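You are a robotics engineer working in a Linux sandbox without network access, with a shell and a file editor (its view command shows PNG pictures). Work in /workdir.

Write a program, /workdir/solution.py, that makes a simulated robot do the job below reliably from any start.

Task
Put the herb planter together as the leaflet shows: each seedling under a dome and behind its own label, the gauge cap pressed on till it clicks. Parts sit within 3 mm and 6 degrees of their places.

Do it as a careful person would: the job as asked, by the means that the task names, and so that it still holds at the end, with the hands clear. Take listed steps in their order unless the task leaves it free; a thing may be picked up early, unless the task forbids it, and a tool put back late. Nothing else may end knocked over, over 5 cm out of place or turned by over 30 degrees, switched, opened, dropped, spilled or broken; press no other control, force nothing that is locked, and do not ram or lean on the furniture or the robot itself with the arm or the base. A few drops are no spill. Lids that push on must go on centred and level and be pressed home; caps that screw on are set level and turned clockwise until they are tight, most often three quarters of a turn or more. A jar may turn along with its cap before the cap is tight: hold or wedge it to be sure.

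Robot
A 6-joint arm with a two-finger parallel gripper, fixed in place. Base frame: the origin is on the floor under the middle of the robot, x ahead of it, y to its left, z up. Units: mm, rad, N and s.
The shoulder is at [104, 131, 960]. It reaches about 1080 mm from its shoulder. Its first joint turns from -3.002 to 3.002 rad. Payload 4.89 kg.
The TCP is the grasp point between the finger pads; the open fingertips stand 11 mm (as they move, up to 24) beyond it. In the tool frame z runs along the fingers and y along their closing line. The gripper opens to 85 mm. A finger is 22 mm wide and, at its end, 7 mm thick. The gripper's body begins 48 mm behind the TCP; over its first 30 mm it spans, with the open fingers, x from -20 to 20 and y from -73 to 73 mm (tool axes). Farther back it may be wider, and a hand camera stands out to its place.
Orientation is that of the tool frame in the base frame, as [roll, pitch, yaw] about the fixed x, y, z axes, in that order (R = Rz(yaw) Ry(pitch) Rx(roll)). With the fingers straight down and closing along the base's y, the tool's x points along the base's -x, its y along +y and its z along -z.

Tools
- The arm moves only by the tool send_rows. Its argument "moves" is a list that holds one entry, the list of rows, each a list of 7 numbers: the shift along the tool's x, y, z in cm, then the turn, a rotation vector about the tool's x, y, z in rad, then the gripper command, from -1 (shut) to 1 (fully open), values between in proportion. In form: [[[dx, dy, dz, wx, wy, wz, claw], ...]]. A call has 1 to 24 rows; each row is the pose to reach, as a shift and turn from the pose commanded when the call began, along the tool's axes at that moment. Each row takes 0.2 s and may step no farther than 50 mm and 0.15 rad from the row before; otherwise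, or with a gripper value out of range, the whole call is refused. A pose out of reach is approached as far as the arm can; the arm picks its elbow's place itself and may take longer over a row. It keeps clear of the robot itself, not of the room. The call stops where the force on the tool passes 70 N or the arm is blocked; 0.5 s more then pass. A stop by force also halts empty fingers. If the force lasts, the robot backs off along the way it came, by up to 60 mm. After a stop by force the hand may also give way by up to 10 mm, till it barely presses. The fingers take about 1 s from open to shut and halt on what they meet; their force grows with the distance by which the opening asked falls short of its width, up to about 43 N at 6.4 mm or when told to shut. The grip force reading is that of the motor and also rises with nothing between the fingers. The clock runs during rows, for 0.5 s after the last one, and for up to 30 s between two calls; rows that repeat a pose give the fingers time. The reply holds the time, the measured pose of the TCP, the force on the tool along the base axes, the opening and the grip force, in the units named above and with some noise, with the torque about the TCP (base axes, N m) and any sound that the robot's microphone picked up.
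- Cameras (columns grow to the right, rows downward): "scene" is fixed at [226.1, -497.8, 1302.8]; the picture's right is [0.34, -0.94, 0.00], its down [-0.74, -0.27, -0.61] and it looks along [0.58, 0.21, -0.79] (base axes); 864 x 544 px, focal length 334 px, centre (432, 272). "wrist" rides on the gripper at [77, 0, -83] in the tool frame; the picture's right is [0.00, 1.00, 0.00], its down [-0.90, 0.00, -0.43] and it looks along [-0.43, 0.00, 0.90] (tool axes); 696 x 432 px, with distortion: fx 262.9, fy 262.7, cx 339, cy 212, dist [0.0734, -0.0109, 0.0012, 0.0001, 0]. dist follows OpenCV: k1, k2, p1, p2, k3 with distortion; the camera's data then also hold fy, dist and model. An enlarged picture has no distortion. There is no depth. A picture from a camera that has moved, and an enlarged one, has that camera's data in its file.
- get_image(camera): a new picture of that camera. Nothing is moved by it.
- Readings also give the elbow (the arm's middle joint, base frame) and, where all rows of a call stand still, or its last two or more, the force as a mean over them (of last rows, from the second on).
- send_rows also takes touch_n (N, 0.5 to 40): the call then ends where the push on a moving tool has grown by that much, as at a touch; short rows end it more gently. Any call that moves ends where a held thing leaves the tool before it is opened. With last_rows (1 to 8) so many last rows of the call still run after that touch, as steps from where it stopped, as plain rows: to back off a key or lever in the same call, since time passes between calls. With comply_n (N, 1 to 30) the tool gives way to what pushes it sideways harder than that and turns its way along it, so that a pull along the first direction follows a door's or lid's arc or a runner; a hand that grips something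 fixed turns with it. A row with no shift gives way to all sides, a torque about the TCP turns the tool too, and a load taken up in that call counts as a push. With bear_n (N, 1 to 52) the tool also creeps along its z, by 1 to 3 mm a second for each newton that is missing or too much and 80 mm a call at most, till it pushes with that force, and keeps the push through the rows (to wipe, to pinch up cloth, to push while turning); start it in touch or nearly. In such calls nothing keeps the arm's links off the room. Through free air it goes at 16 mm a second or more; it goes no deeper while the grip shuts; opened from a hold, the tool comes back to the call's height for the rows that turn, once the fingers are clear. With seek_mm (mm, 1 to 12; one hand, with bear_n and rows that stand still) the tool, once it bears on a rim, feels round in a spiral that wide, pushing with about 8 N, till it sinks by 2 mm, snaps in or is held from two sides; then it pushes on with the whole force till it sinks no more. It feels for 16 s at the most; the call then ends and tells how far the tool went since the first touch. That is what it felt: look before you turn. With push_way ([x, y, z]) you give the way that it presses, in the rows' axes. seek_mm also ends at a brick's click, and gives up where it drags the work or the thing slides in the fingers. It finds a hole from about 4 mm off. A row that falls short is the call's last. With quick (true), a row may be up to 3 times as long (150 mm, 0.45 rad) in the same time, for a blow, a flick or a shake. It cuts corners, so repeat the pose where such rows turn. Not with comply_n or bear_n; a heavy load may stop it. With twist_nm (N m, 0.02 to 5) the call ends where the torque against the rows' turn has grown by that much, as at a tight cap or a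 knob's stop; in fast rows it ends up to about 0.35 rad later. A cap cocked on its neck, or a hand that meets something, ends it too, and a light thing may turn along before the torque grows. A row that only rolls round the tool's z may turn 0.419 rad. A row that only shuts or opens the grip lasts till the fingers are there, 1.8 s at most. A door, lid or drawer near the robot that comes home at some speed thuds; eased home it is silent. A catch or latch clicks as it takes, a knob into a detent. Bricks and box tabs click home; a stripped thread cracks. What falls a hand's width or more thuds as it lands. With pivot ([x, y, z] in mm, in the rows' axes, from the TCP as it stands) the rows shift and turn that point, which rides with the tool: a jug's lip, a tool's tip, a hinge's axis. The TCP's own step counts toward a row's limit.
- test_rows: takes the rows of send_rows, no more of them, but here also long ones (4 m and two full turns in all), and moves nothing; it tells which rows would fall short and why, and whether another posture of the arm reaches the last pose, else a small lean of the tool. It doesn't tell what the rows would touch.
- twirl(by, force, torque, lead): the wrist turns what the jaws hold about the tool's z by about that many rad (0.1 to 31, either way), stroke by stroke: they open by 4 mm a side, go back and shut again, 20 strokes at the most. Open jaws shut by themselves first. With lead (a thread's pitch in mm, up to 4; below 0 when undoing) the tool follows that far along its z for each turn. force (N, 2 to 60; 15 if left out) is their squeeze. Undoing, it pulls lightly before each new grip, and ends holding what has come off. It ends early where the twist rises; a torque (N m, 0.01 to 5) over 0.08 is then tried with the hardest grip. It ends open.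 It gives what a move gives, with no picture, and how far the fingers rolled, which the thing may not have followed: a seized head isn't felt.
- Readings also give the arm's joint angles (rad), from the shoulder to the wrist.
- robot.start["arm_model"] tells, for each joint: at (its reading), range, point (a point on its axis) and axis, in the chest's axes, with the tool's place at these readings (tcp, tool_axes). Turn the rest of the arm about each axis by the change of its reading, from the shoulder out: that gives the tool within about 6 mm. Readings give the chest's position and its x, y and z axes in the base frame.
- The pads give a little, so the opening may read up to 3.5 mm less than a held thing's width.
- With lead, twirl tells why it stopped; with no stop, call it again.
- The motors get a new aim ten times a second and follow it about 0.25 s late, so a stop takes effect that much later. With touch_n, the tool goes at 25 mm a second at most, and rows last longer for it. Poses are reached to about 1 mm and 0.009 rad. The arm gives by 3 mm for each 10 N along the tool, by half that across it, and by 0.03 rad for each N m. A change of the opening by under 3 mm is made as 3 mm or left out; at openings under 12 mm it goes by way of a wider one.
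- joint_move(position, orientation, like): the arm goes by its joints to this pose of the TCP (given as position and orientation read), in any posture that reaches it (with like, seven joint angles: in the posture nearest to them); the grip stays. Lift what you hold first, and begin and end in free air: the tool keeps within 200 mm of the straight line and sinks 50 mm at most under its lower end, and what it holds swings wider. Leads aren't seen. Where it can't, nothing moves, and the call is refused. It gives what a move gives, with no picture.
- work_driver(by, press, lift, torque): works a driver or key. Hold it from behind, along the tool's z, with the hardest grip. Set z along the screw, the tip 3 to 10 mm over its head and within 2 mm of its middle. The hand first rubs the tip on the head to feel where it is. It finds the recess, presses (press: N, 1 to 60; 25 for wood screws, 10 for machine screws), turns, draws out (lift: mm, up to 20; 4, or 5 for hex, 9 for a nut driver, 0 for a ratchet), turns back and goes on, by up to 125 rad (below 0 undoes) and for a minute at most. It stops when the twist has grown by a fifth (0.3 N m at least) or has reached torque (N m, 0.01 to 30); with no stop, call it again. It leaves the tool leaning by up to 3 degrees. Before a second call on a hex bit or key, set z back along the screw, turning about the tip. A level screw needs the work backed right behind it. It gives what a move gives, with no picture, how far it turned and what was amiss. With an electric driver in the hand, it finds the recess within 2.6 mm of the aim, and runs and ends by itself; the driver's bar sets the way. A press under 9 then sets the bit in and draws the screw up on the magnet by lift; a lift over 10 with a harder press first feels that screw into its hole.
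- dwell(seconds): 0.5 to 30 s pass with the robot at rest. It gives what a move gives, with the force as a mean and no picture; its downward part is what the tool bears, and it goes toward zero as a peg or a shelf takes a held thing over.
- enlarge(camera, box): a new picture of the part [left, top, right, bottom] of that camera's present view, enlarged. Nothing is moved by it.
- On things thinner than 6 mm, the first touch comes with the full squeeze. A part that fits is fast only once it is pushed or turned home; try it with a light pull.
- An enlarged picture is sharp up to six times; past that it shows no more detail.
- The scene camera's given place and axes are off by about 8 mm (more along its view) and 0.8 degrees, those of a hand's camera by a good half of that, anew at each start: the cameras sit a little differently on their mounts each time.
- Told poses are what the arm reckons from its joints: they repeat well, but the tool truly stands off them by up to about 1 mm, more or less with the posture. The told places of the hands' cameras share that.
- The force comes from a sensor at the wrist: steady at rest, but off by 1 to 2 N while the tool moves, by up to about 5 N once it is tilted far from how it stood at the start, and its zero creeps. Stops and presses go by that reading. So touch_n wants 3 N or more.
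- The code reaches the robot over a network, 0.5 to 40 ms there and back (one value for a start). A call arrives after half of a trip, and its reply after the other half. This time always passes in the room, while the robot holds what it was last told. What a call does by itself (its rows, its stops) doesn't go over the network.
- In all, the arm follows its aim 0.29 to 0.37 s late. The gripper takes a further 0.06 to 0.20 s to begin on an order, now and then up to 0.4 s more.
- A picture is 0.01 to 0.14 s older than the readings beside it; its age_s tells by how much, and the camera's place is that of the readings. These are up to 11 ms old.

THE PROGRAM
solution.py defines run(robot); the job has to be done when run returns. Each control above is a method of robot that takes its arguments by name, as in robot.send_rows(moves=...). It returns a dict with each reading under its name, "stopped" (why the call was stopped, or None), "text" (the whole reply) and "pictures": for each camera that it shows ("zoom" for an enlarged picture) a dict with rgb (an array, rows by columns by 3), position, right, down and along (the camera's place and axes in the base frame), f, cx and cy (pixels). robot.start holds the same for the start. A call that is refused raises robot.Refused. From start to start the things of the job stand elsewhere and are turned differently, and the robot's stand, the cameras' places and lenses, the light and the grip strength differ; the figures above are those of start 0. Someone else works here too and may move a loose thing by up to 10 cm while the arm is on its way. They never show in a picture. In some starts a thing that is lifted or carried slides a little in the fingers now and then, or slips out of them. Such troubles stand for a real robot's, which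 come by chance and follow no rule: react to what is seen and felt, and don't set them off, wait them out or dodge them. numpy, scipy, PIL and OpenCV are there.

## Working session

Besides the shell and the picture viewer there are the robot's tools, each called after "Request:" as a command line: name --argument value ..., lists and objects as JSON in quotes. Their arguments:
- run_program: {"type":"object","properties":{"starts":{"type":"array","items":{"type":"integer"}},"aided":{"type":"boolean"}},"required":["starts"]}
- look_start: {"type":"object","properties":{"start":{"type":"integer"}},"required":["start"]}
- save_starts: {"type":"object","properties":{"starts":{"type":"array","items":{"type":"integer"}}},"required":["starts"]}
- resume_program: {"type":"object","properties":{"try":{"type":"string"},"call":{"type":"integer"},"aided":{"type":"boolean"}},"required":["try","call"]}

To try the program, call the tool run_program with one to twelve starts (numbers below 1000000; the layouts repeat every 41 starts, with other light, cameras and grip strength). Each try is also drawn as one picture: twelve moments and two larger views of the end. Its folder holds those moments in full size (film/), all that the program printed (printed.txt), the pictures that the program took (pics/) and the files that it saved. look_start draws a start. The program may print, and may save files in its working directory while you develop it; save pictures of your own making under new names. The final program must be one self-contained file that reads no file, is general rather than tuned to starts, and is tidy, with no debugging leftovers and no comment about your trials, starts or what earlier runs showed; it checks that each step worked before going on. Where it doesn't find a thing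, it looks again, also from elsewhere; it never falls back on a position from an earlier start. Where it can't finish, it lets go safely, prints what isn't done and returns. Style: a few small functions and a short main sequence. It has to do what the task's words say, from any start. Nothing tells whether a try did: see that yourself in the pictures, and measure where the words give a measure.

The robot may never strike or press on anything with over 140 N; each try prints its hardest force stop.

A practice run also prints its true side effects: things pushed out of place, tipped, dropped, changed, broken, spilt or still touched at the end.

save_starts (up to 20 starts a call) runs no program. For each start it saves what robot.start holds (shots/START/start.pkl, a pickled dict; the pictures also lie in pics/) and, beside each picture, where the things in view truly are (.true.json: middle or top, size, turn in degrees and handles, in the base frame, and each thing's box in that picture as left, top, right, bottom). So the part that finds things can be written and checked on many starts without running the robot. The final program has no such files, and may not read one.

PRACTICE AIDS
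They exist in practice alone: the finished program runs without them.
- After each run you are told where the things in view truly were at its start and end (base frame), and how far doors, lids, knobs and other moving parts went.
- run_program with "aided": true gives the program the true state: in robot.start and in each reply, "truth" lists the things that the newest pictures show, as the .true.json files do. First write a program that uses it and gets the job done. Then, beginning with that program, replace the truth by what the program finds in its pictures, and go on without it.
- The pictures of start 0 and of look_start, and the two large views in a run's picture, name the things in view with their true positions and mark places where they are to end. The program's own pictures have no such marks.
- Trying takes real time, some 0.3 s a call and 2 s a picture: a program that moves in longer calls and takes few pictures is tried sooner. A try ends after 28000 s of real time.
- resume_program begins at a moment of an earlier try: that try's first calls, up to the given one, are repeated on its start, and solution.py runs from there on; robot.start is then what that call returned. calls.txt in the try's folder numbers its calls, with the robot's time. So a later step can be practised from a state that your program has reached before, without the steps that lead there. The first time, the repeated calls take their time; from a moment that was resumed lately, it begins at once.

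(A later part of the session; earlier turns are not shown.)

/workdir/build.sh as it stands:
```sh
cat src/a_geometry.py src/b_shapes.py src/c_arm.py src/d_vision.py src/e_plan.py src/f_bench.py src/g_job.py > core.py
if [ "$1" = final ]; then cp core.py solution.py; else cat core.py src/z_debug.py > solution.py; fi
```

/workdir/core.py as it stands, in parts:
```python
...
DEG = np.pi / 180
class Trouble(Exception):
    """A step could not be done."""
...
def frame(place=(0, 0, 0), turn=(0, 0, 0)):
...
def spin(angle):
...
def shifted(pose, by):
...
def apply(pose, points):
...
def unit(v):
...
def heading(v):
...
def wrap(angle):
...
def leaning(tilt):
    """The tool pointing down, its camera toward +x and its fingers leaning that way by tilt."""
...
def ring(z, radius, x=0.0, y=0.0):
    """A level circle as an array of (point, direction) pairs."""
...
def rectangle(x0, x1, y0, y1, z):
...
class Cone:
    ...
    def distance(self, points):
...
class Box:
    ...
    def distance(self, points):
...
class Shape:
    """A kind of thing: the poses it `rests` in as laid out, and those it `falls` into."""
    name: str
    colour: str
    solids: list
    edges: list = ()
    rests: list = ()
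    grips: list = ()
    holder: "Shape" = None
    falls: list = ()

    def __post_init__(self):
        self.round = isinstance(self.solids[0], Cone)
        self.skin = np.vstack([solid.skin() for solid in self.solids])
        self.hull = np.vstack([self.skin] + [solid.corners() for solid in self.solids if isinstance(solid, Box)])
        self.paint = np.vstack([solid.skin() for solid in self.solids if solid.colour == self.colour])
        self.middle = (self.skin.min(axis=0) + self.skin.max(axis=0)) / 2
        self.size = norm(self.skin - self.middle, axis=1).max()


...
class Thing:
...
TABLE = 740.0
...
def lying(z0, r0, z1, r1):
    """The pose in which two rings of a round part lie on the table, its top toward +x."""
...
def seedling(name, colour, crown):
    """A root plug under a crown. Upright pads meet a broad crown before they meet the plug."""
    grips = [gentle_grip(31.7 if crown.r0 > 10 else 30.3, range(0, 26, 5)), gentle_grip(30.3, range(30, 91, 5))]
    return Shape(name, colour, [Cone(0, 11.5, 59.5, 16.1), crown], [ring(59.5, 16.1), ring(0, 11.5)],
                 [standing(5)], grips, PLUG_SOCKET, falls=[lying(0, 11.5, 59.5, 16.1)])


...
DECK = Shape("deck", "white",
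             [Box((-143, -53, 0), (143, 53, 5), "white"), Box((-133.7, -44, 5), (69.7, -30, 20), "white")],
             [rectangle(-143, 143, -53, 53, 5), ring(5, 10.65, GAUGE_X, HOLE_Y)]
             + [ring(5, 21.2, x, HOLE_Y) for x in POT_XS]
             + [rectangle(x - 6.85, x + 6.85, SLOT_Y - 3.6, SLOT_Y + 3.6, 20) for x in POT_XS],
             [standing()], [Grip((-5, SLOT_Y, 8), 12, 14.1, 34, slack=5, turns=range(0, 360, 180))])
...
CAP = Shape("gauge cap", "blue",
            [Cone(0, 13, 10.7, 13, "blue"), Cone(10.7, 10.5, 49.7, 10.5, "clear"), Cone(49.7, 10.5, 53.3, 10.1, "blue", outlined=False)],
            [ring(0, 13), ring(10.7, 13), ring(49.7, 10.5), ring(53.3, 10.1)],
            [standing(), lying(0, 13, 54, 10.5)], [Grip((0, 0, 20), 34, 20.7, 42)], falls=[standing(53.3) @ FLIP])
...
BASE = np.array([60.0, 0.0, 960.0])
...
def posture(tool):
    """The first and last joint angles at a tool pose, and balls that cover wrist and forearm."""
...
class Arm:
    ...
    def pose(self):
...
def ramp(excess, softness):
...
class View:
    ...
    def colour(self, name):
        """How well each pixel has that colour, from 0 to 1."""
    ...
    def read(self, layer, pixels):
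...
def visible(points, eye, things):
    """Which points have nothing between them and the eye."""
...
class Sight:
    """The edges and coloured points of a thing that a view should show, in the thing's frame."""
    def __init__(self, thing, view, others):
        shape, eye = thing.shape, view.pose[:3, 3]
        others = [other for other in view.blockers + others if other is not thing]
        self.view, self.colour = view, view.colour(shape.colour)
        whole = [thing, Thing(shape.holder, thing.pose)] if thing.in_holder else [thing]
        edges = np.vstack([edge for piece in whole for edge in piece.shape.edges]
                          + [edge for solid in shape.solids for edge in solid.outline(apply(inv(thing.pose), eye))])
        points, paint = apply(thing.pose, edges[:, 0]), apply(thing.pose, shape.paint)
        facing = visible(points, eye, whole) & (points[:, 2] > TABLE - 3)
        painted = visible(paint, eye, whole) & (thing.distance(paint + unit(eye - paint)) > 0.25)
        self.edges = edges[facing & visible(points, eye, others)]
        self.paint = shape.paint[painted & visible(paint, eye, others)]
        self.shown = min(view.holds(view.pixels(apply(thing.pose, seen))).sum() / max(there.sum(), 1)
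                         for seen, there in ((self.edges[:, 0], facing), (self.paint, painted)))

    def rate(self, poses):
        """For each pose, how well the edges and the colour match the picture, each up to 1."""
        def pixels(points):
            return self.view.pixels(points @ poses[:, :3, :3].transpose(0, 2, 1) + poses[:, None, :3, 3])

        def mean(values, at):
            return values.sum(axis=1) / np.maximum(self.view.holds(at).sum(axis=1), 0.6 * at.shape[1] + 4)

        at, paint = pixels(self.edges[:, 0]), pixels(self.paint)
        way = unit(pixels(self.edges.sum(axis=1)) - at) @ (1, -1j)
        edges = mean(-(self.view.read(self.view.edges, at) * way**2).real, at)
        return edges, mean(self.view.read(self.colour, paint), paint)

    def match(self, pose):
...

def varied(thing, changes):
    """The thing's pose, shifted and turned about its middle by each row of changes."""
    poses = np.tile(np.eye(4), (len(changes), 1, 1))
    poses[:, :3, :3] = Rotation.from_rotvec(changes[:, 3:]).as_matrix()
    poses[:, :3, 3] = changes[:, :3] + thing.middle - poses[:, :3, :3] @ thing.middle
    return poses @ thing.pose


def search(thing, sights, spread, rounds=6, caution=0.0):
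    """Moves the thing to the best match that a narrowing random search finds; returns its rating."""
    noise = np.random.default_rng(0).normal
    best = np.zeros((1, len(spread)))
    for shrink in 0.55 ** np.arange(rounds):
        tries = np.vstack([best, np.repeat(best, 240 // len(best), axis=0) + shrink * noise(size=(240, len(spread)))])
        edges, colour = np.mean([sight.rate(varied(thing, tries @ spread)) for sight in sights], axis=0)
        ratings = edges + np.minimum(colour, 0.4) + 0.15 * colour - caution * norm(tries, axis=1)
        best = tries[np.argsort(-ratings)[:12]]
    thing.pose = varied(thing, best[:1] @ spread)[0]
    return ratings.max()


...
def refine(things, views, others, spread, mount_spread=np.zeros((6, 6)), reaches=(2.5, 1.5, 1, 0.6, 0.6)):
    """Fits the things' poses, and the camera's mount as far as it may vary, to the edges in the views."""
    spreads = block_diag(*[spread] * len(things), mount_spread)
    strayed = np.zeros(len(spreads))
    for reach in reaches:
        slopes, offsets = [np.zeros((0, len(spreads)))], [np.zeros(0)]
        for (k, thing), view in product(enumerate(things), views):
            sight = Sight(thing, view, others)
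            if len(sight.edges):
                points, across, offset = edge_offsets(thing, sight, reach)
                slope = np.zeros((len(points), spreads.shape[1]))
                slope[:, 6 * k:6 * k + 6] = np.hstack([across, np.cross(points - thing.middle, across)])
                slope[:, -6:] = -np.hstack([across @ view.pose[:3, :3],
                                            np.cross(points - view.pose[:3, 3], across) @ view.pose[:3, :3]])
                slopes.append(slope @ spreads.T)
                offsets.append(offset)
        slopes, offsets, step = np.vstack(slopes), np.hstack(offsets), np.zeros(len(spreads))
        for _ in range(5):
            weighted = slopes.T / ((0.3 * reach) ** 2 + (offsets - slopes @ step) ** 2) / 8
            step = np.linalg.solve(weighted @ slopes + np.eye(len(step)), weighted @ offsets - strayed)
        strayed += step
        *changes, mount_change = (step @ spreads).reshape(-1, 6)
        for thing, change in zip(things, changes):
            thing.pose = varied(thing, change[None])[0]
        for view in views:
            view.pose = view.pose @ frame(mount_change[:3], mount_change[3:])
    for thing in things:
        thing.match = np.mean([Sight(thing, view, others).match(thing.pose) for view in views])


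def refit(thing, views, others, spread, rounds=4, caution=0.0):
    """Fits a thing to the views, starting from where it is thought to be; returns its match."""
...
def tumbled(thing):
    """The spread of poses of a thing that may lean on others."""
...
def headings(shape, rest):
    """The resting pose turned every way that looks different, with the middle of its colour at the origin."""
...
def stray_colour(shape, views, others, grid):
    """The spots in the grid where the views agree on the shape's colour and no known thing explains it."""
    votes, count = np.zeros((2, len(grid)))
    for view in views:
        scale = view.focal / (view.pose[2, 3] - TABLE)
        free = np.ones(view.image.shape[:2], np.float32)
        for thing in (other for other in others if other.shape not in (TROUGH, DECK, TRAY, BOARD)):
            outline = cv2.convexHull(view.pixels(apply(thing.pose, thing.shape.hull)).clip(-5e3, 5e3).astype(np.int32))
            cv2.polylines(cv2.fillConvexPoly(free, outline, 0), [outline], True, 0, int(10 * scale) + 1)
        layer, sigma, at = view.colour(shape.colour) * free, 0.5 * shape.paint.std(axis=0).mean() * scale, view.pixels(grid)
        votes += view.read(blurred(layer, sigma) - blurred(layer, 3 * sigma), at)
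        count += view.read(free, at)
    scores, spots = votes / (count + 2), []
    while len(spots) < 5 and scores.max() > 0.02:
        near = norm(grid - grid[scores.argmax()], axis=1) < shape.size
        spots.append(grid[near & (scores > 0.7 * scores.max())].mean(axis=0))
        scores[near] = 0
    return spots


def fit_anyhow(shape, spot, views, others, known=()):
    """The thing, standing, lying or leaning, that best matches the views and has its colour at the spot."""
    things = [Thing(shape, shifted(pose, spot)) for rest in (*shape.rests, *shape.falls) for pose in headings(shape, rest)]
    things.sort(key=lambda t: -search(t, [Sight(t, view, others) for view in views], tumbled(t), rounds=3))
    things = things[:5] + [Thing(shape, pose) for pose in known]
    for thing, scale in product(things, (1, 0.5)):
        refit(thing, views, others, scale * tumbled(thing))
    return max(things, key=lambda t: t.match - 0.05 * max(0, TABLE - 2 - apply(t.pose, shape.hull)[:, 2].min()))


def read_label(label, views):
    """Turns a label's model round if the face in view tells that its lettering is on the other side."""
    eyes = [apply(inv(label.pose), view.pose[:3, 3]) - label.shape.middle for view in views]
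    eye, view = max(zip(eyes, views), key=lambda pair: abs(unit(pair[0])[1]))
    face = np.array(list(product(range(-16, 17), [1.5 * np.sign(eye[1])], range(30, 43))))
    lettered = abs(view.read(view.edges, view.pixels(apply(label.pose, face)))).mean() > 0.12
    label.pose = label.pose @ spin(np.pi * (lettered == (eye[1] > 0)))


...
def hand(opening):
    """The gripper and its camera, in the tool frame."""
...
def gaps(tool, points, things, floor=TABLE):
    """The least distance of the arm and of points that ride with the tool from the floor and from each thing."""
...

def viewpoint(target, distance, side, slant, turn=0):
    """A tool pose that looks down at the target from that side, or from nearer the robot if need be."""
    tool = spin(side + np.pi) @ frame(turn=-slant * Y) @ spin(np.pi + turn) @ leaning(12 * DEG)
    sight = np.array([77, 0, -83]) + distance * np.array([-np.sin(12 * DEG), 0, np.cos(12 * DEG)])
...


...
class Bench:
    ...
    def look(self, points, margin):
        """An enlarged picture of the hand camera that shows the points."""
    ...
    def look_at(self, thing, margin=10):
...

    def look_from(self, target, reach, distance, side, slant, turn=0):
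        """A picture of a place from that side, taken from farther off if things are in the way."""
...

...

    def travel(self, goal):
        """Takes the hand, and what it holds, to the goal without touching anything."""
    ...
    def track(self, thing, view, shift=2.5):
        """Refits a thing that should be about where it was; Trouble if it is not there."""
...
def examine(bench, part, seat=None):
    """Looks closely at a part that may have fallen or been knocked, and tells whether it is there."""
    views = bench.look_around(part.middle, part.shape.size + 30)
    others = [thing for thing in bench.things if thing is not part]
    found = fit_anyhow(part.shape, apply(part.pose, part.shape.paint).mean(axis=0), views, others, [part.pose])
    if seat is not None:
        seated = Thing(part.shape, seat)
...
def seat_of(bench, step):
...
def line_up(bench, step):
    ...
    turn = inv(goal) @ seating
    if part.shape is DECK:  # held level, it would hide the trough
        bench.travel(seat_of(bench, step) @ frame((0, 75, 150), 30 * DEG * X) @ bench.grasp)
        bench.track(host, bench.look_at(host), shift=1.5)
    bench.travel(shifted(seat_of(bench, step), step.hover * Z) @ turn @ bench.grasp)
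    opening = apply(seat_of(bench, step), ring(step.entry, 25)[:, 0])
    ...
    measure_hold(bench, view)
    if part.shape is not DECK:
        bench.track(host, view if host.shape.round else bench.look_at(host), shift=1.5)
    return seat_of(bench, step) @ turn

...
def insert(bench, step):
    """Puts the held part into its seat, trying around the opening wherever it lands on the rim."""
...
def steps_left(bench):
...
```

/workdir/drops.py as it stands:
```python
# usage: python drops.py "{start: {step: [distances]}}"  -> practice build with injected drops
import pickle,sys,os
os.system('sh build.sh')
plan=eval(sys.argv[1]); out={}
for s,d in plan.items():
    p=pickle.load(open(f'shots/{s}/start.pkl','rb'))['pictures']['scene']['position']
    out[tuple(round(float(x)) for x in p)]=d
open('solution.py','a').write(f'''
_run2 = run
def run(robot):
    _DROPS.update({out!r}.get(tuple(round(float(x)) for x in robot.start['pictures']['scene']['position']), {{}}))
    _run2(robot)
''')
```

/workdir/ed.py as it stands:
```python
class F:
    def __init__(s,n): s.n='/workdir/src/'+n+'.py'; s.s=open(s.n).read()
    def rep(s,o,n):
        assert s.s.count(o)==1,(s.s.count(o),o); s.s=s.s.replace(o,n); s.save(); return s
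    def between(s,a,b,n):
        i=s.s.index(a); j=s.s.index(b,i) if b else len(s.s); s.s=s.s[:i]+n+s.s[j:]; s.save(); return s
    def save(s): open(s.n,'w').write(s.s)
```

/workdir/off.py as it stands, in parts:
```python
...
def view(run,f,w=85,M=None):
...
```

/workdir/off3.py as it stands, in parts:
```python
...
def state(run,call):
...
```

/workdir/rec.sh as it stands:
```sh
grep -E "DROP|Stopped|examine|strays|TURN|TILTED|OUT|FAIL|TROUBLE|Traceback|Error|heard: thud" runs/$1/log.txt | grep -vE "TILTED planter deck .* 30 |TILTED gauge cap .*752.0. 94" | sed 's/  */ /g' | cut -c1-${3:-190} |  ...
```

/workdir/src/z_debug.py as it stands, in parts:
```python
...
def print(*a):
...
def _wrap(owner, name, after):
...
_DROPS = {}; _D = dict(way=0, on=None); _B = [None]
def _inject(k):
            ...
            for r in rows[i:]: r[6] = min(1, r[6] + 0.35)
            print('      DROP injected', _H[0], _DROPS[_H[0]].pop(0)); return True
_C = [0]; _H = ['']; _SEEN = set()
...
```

```bash
cd /workdir && for s in 10 11 12; do echo == $s; sh rec.sh 047_start$s 60 150 | grep -vE "examine.*tilt 0 m.*tilt [01]$"; done
```

```text
== 10
 DROP injected left pot 45
Stopped short, as the pot slipped out of the fingers.
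 strays pot call 89 67s [ 812. -343. 770.]/0.70 [ 814. -354. 768.]/0.70 [ 805. -346. 767.]/0.72 [ 804. -353. 770.]/0.69 [1165. 153. 811.]/0.27
 examine pot [ 806.4 -345.7 769. ] m0.73 -> [ 806.5 -347.1 768.7] tilt 1 m0.78 #8 25s ERR [0.5 0.9] -0.3 tilt 0
 examine pot [ 806.5 -347.1 768.7] m0.78 -> [ 806.5 -347.3 768.5] tilt 1 m0.79 #9 31s ERR [0.5 0.7] -0.4 tilt 0
 examine pot [824.9 0.8 769. ] m0.70 -> [825.5 0.4 768.5] tilt 1 m0.76 #15 28s ERR [0.5 1.4] -0.5 tilt 0
 examine pot [1050.5 -142.5 769. ] m0.71 -> [1050.7 -144. 768.7] tilt 1 m0.77 #21 20s ERR [0.7 1. ] -0.2 tilt 0
 examine chive seedling [996. -41. 792.] m0.49 -> [997.7 -41.2 791.3] tilt 1 m0.59 #39 13s ERR [-0.3 0.8] -0.7 tilt 0
 DROP injected gauge float 45
Stopped short, as the gauge float slipped out of the fingers.
 strays gauge float call 339 16s [ 567. -583. 804.]/0.46 [1002. 301. 762.]/0.21 [951. 291. 786.]/0.38 [978. 316. 799.]/0.27 [945. 297. 816.]/0.44
 examine gauge float [ 567.2 -583.4 803.5] m0.46 -> [ 564.7 -583.5 802.2] tilt 1 m0.74 #54 27s ERR [0.7 0.5] -0.4 tilt 1
 examine gauge float [ 564.7 -583.5 802.2] m0.74 -> [ 564.7 -583.4 802.5] tilt 1 m0.73 #55 20s ERR [0.7 0.6] -0.1 tilt 1
 DROP injected left dome 45
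Stopped short, as the dome slipped out of the fingers.
 strays dome call 466 27s [ 493. -297. 777.]/0.45 [ 504. -259. 768.]/0.11 [ 716. -298. 792.]/0.21 [ 792. -199. 801.]/0.24 [ 682. -153. 828.]/0.18
 examine basil label [ 501.2 -581.8 774. ] m0.38 -> [ 498.5 -580.7 773.5] tilt 1 m0.59 #89 15s ERR [0.5 0.3] -0.5 tilt 0
 examine purple basil label [ 587.9 -456.3 774. ] m0.37 -> [ 584.9 -457.8 773.3] tilt 1 m0.63 #95 13s ERR [0.9 0.2] -0.7 tilt 0
 examine chive label [ 541.7 -518.2 774. ] m0.29 -> [ 542. -519.4 773.3] tilt 1 m0.54 #101 13s ERR [1. 0.6] -0.7 tilt 0
 DROP injected chive label 150
 [621] heard: thud
 TROUBLE the chive label slipped out of the fingers
Stopped short, as the chive label slipped out of the fingers.
 strays chive label call 646 31s [ 545. -509. 788.]/0.29 [ 553. -509. 788.]/0.35 [ 546. -503. 825.]/0.28 [ 561. -506. 858.]/0.18 [ 548. -485. 876.]/0.
== 11
 DROP injected middle pot 200
 TROUBLE the pot slipped out of the fingers
Stopped short, as the pot slipped out of the fingers.
 TILTED planter pot [838.0, -247.0, 762.0] 78 118.0 [719.0, 805.0]
 strays pot call 110 52s [ 839. -250. 762.]/0.59 [ 839. -249. 761.]/0.59 [ 833. -248. 775.]/0.44 [ 847. -254. 749.]/0.28 [1149. -25. 786.]/0.34
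 examine pot [ 839. -249.3 761.4] m0.59 -> [ 838.7 -248.8 761.9] tilt 78 m0.72 #13 24s ERR [ 0.7 -1.8] 37.0 tilt 78
 examine pot [ 838.7 -248.8 761.9] m0.72 -> [ 838.7 -249. 761.9] tilt 78 m0.72 #14 29s ERR [ 0.7 -2. ] 37.0 tilt 78
 examine basil seedling [ 936.3 -249.9 789. ] m0.40 -> [ 935.5 -249.5 789.4] tilt 1 m0.49 #26 15s ERR [ 0.5 -1.5] 0.4 tilt 0
 examine chive seedling [ 990.8 -202.7 792. ] m0.45 -> [ 989.9 -202.1 792.4] tilt 1 m0.50 #38 15s ERR [-0.1 -1.1] 0.4 tilt 0
 DROP injected gauge cap 150
 DROP injected middle dome 250
 [406] heard: thud
 TROUBLE the dome slipped out of the fingers
Stopped short, as the dome slipped out of the fingers.
 strays dome call 431 23s [ 740. -363. 771.]/0.00 [ 726. -335. 813.]/0.19 [ 701. -420. 801.]/0.00 [ 763. -382. 803.]/0.20 [ 520. -548. 779.]/0.45
 examine basil label [ 416.6 -707.3 774. ] m0.45 -> [ 419. -709.5 773.4] tilt 4 m0.59 #84 18s ERR [-0. -2.5] -0.6 tilt 0
 examine purple basil label [ 527.9 -607.7 774. ] m0.38 -> [ 529.7 -607.6 774.5] tilt 1 m0.63 #90 13s ERR [-0.3 -1.6] 0.5 tilt 0
 DROP injected purple basil label 260
 TROUBLE the purple basil label slipped out of the fingers
Stopped short, as the purple basil label slipped out of the fingers.
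 strays purple basil label call 560 35s [ 368. -660. 743.]/0.59 [ 368. -660. 742.]/0.55 [ 351. -643. 747.]/0.30 [ 359. -633. 768.]/0.27 [ 400. -608. 8
 examine purple basil label [ 367.9 -659.5 742.6] m0.59 -> [ 368.6 -659.8 741.4] tilt 89 m0.65 #93 31s ERR [-0.4 -0.8] 1.0 tilt 90
 examine purple basil label [ 368.6 -659.8 741.4] m0.65 -> [ 368.4 -659.7 741.5] tilt 88 m0.66 #94 18s ERR [-0.6 -0.7] 0.5 tilt 90
== 12
 DROP injected chive seedling 150
 [173] heard: thud
 hold foot(tool) [-5. 0.] [0. 0. 0.] turn [ 0. -0. 0.] m0.53 w 30.5 #33 FAIL ERR [-50.5 -49.7] 59.9 tilt 0
 TROUBLE the chive seedling is not seen in the fingers
Stopped short, as the chive seedling is not seen in the fingers.
 strays chive seedling call 210 28s [ 959. -219. 755.]/0.31 [1026. 212. 836.]/0.25 [1023. 184. 866.]/0.33 [1118. 149. 785.]/0.25 [1091. 124. 833.]/0.1
 examine chive seedling [ 959.4 -219.2 754.6] m0.31 -> [ 958.5 -219.3 756.8] tilt 93 m0.50 #34 19s ERR [3.5 0.7] 26.8 tilt 91
 examine chive seedling [ 958.5 -219.3 756.8] m0.50 -> [ 958.7 -219.5 756.2] tilt 93 m0.50 #35 14s ERR [3.7 0.5] 26.4 tilt 91
 DROP injected gauge tube 200
 examine basil label [ 456.5 -626.7 774. ] m0.39 -> [ 455.3 -626.5 773.4] tilt 1 m0.61 #77 22s ERR [ 1.3 -0.5] -0.6 tilt 0
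 examine purple basil label [ 566.9 -525.7 774. ] m0.39 -> [ 567.4 -527.2 773.4] tilt 1 m0.61 #83 22s ERR [ 1.4 -0.2] -0.6 tilt 0
 examine chive label [ 511.3 -575.4 774. ] m0.43 -> [ 511.6 -577. 773.5] tilt 1 m0.59 #89 16s ERR [ 1.6 -0. ] -0.5 tilt 0
```

```bash
cd /workdir && ls runs/047_start14/*exam* | head -8; python sheet.py tmp/s.jpg 1 0.8 runs/047_start14/d032_exam*.jpg runs/047_start14/d029_exam*.jpg
```

```text
runs/047_start14/d029_exam_purple_basil_seedling.jpg
runs/047_start14/d030_exam_purple_basil_seedling.jpg
runs/047_start14/d031_exam_purple_basil_seedling.jpg
runs/047_start14/d032_exam_purple_basil_seedling.jpg
runs/047_start14/d033_exam_purple_basil_seedling.jpg
runs/047_start14/d034_exam_purple_basil_seedling.jpg
runs/047_start14/d035_exam_purple_basil_seedling.jpg
runs/047_start14/d036_exam_purple_basil_seedling.jpg
```

View /workdir/tmp/s.jpg

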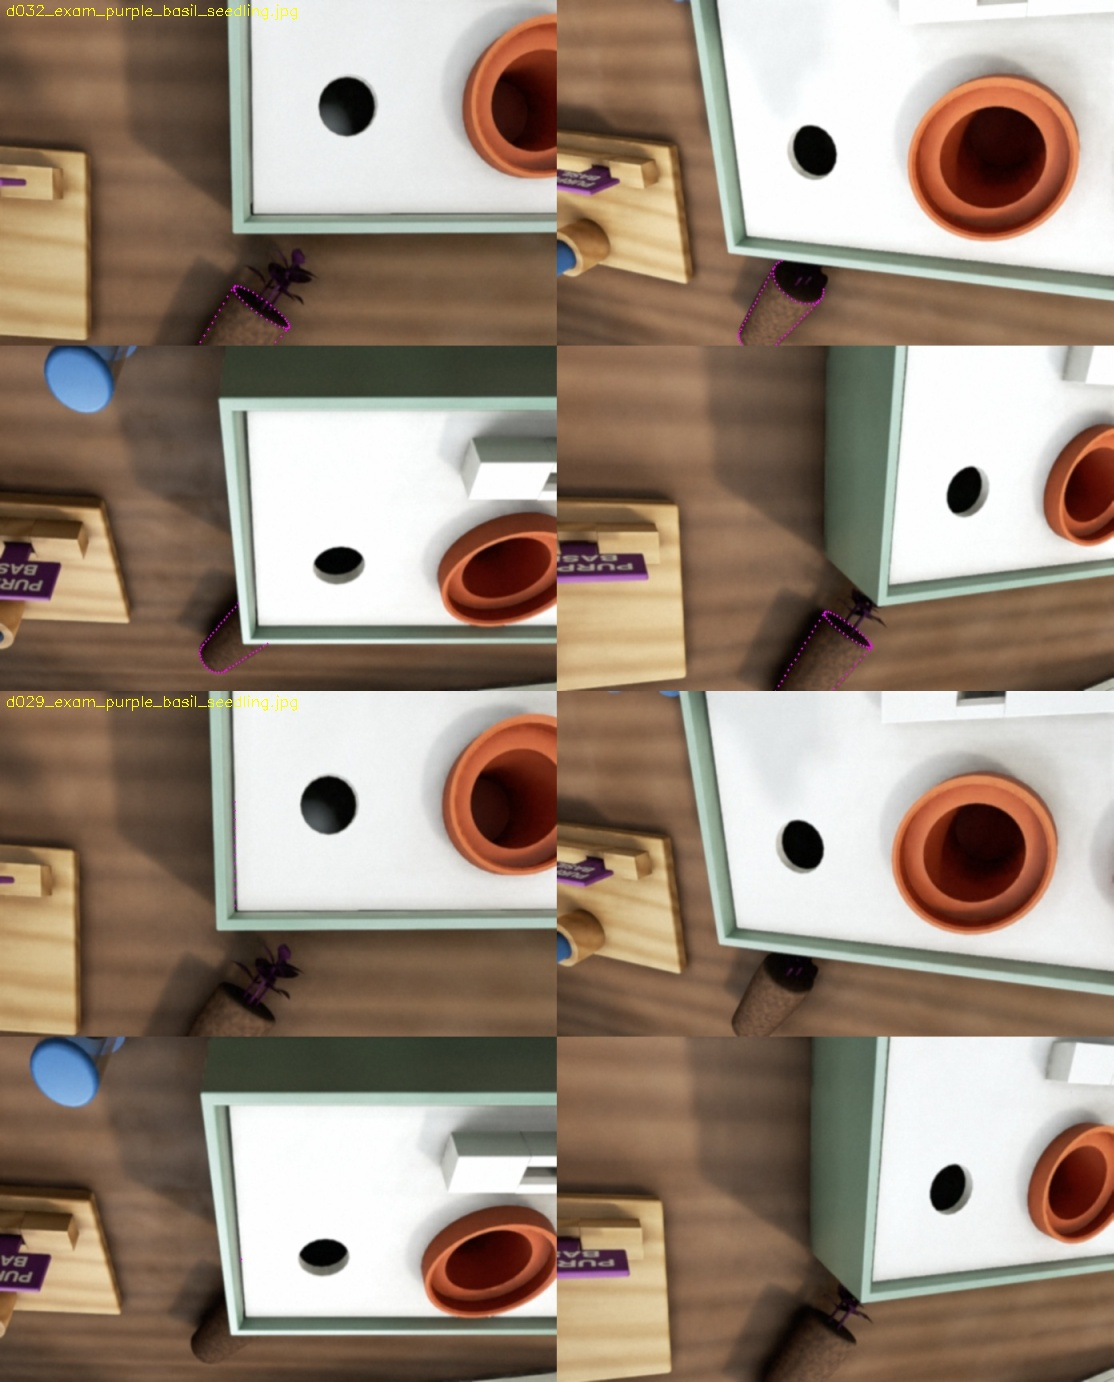

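```bash
cd /workdir && cp -r src tmp/src_v6 && python - <<'E'
from ed import F
F('b_shapes').rep('''    """A kind of thing: the poses it `rests` in as laid out, and those it `falls` into."""''','''    """A kind of thing: the poses it `rests` in as laid out, and those it `falls` into.

    Its colour covers the share `cover` of its coloured solids.
    """''').rep('''    falls: list = ()

''','''    falls: list = ()
    cover: float = 1

''').rep("falls=[lying(0, 11.5, 59.5, 16.1)])","falls=[lying(0, 11.5, 59.5, 16.1)], cover=0.5)")
F('d_vision').rep("self.view, self.colour = view, view.colour(shape.colour)","self.view, self.colour, self.cover = view, view.colour(shape.colour), shape.cover"
).rep("return edges, mean(self.view.read(self.colour, paint), paint)","return edges, np.minimum(mean(self.view.read(self.colour, paint), paint) / self.cover, 1)"
).rep('''def varied(thing, changes):''','''def pooled(ratings, sights):
    """The mean over several sights, each counting by how much of the thing it shows."""
    return np.average(ratings, axis=0, weights=[sight.shown + 0.05 for sight in sights])


def varied(thing, changes):'''
).rep("np.mean([sight.rate(varied(thing, tries @ spread)) for sight in sights], axis=0)","pooled([sight.rate(varied(thing, tries @ spread)) for sight in sights], sights)"
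).rep("        thing.match = np.mean([Sight(thing, view, others).match(thing.pose) for view in views])","""        sights = [Sight(thing, view, others) for view in views]
        thing.match = pooled([sight.match(thing.pose) for sight in sights], sights)"""
).rep("0.5 * shape.paint.std(axis=0).mean() * scale","0.5 * shape.paint.std(axis=0).max() * scale"
).between("def fit_anyhow(","def read_label(",'''def credibility(thing, sights, others):
    """1 for a thing that is in plain sight and rests on something; less if it is hidden, floating or sunk."""
    points = apply(thing.pose, thing.shape.hull)
    height = points[:, 2].min() - TABLE
    gap = min([height] + [other.distance(points).min() for other in others])
    return min(1, 2 * np.mean([sight.shown for sight in sights])) * ramp(16 - max(gap, -3 * height), 20)


def fit_anyhow(shape, spot, views, others, known=()):
    """The thing, standing, lying or leaning, that best matches the views and has its colour at the spot."""
    def promise(thing):
        sights = [Sight(thing, view, others) for view in views]
        return search(thing, sights, tumbled(thing), rounds=3) * (1 + credibility(thing, sights, others))

    things = [Thing(shape, shifted(pose, spot)) for rest in (*shape.rests, *shape.falls) for pose in headings(shape, rest)]
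    things = sorted(things, key=promise)[-5:] + [Thing(shape, pose) for pose in known]
    for thing in things:
        for scale in 1, 0.5:
            refit(thing, views, others, scale * tumbled(thing))
        thing.match *= credibility(thing, [Sight(thing, view, others) for view in views], others)
    return max(things, key=lambda thing: thing.match)


''')
F('e_plan').between("def viewpoint(","",'''def viewpoints(target, distance, side, slant, turn):
    """Tool poses that look down at the target from that side, or as nearly so as the arm can; the nearest first."""
    tool = spin(side + np.pi) @ frame(turn=-slant * Y) @ spin(np.pi + turn) @ leaning(12 * DEG)
    axis = unit(np.cross(Z, BASE - target))
    for backing in range(0, 300, 20):
        sight = np.array([77, 0, -83]) + (distance + backing) * np.array([-np.sin(12 * DEG), 0, np.cos(12 * DEG)])
        poses = [frame(target, lean * DEG * axis) @ tool @ frame(-sight) for lean in sorted(range(-32, 70, 4), key=abs)]
        yield from [pose for pose in poses if posture(pose).reachable][:1]
''')
F('f_bench').between("    def look_from(","    def travel(",'''    def vantage(self, target, *way):
        """The nearest pose for such a view that is clear of all things, or None."""
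        return next((tool for tool in viewpoints(target, *way)
                     if gaps(tool, hand(85).hull, self.things, TABLE + 110).min() > 20), None)

    def look_from(self, target, reach, distance, side, slant, turn=0):
        """A picture of a place from that side, taken from farther off if things are in the way."""
        tool = self.vantage(target, distance, side, slant, turn)
        if tool is None:
            raise Trouble("a place cannot be looked at")
        self.travel(tool)
        field = rectangle(-reach, reach, -1.5 * reach, 1.5 * reach, 0)[:, 0]
        return self.look(target + apply(spin(side + turn), field), 0)

    def look_around(self, target, reach, others=()):
        """Four close views of a place, from the sides on which the other things hide the least of it."""
        front, options = heading(-self.planter["trough"].pose[:3, 1]), []
        for aside, slant in np.array([(0, 0), (-55, 30), (0, 42), (55, 30), (120, 30), (180, 25), (-120, 30)]) * DEG:
            way = 280, front + aside, slant, -aside
            if (tool := self.vantage(target, *way)) is not None:
                seen = visible(target + ring(0, 30)[:, 0], (tool @ self.lens)[:3, 3], others).mean()
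                options.append((-round(4 * seen), len(options), way))
        if not options:
            raise Trouble("a place cannot be looked at")
        return [self.look_from(target, reach, *way) for *_, way in sorted(options)[:4]]

''').rep('''    views = bench.look_around(part.middle, part.shape.size + 30)
    others = [thing for thing in bench.things if thing is not part]
''','''    others = [thing for thing in bench.things if thing is not part]
    views = bench.look_around(part.middle, part.shape.size + 45, others)
''')
F('g_job').rep('''    if part.shape is DECK:  # held level, it would hide the trough
        bench.travel(seat_of(bench, step) @ frame((0, 75, 150), 30 * DEG * X) @ bench.grasp)
        bench.track(host, bench.look_at(host), shift=1.5)
''','').rep('''    if part.shape is not DECK:
        bench.track(host, view''','''    if part.shape is not DECK:  # it hides the trough
        bench.track(host, view''')
E
python - <<'E'
import sys; sys.path.insert(0,'/workdir')
import os; os.chdir('/workdir'); os.system('sh build.sh')
from off3 import *
S=state('047_start9',38)
tr=S['planter']['trough']
import core
th=[tr]+S['fixtures']+S['loose']
front=heading(-tr.pose[:3,1])
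for tgt in [t.middle for t in S['loose']][:16:3]+[tr.middle]:
    out=[]
    for aside, slant in np.array([(0, 0), (-55, 30), (0, 42), (55, 30), (120, 30), (180, 25), (-120, 30)]) * DEG:
        r=None
        for k,tool in enumerate(viewpoints(tgt,280,front+aside,slant,-aside)):
            if gaps(tool, hand(85).hull, th, TABLE + 110).min() > 20: r=tool;break
        if r is None: out.append('None'); continue
        e=(r@np.array(S['lens']))[:3,3]-tgt
        out.append('%d/%d/%d'%(norm(e),wrap(heading(e)-front)/DEG,np.arccos(e[2]/norm(e))/DEG))
    print(tgt.round(),out)
E
```

```text
[ 452. -218.  750.] ['279/27/0', '279/-54/30', '279/-2/34', '279/54/30', '299/119/29', '279/179/24', '299/-119/29']
[ 452. -562.  794.] ['279/27/0', '279/-54/30', '279/0/42', '279/54/30', '279/98/24', '279/-164/9', '279/-112/28']
[ 428. -500.  774.] ['279/27/0', '279/-54/30', '279/0/42', '279/54/30', '279/119/29', '279/-178/20', '279/-119/29']
[ 192. -526.  777.] ['279/27/0', '279/-54/30', '279/0/42', '279/54/30', '279/119/29', '279/179/24', '279/-119/29']
[ 383. -420.  777.] ['279/27/0', '279/-54/30', '279/0/42', '279/54/30', '279/119/29', '279/179/24', '279/-119/29']
[ 276. -361.  752.] ['279/27/0', '279/-54/30', '279/4/30', '279/54/30', '299/119/29', '279/179/24', '299/-119/29']
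[ 559. -319.  775.] ['279/27/0', '279/-54/30', '279/0/42', '279/54/30', '279/119/29', '279/179/24', '279/-119/29']
```

```bash
cd /workdir && python - <<'E'
from ed import F
F('g_job').rep('''    if part.shape is not DECK:  # it hides the trough
        bench.track(host, view if host.shape.round else bench.look_at(host), shift=1.5)
''','''    bench.track(host, view if host.shape.round else bench.look_at(host), shift=1.5)
''')
F('z_debug').rep('''_SH = {''','''_SKIP = dict(on=False, fails=Counter(), gone=set())
def _withdraw(st, x, bench):
    if st is None or not _SKIP['on']: return
    if _DROPS.get('_fresh'): _DROPS['_fresh'] = False; _SKIP['fails'][_H[0]] = 0; return
    _SKIP['fails'][_H[0]] += 1
    if _SKIP['fails'][_H[0]] >= 2 and _H[0] != 'deck' and steps_left(bench):
        for s in steps_left(bench):
            if s.name == _H[0] or s.host in _SKIP['gone']:
                print('Stopped: SKIP', s.name); _SKIP['gone'].add(s.name); bench.planter[s.name] = Thing(s.shape, shifted(seat_of(bench, s), -300 * Z))
                if s.shape is CAP: bench.arm.clicked = True
        globals()['inspect'] = lambda b: None
_wrap(globals(), 'withdraw', _withdraw)
_SH = {''').rep('''            print('      DROP injected', _H[0], _DROPS[_H[0]].pop(0)); return True''','''            print('      DROP injected', _H[0], _DROPS[_H[0]].pop(0), 'call', _C[0]); _DROPS['_fresh'] = True
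            if len(rows) < 24: rows += [list(rows[-1])] * min(3, 24 - len(rows))
            return True''')
s=open('drops.py').read().replace("    _run2(robot)","    _SKIP['on'] = True; _run2(robot)"); open('drops.py','w').write(s)
E
python drops.py "{9:{'deck':[45,110],'basil seedling':[45],'gauge tube':[45],'basil label':[45]},13:{'deck':[160],'gauge float':[70],'right dome':[120],'chive label':[70]},14:{'purple basil seedling':[260],'gauge cap':[45],'gauge tube':[130]},15:{'left pot':[100],'chive seedling':[70],'gauge cap':[200],'purple basil label':[330]},16:{'right pot':[280],'purple basil seedling':[45],'gauge float':[220],'left dome':[330]},17:{'basil seedling':[130],'gauge tube':[280],'middle dome':[70],'basil label':[200]}}"; python -c "import solution"
```

```text
(no output)
```

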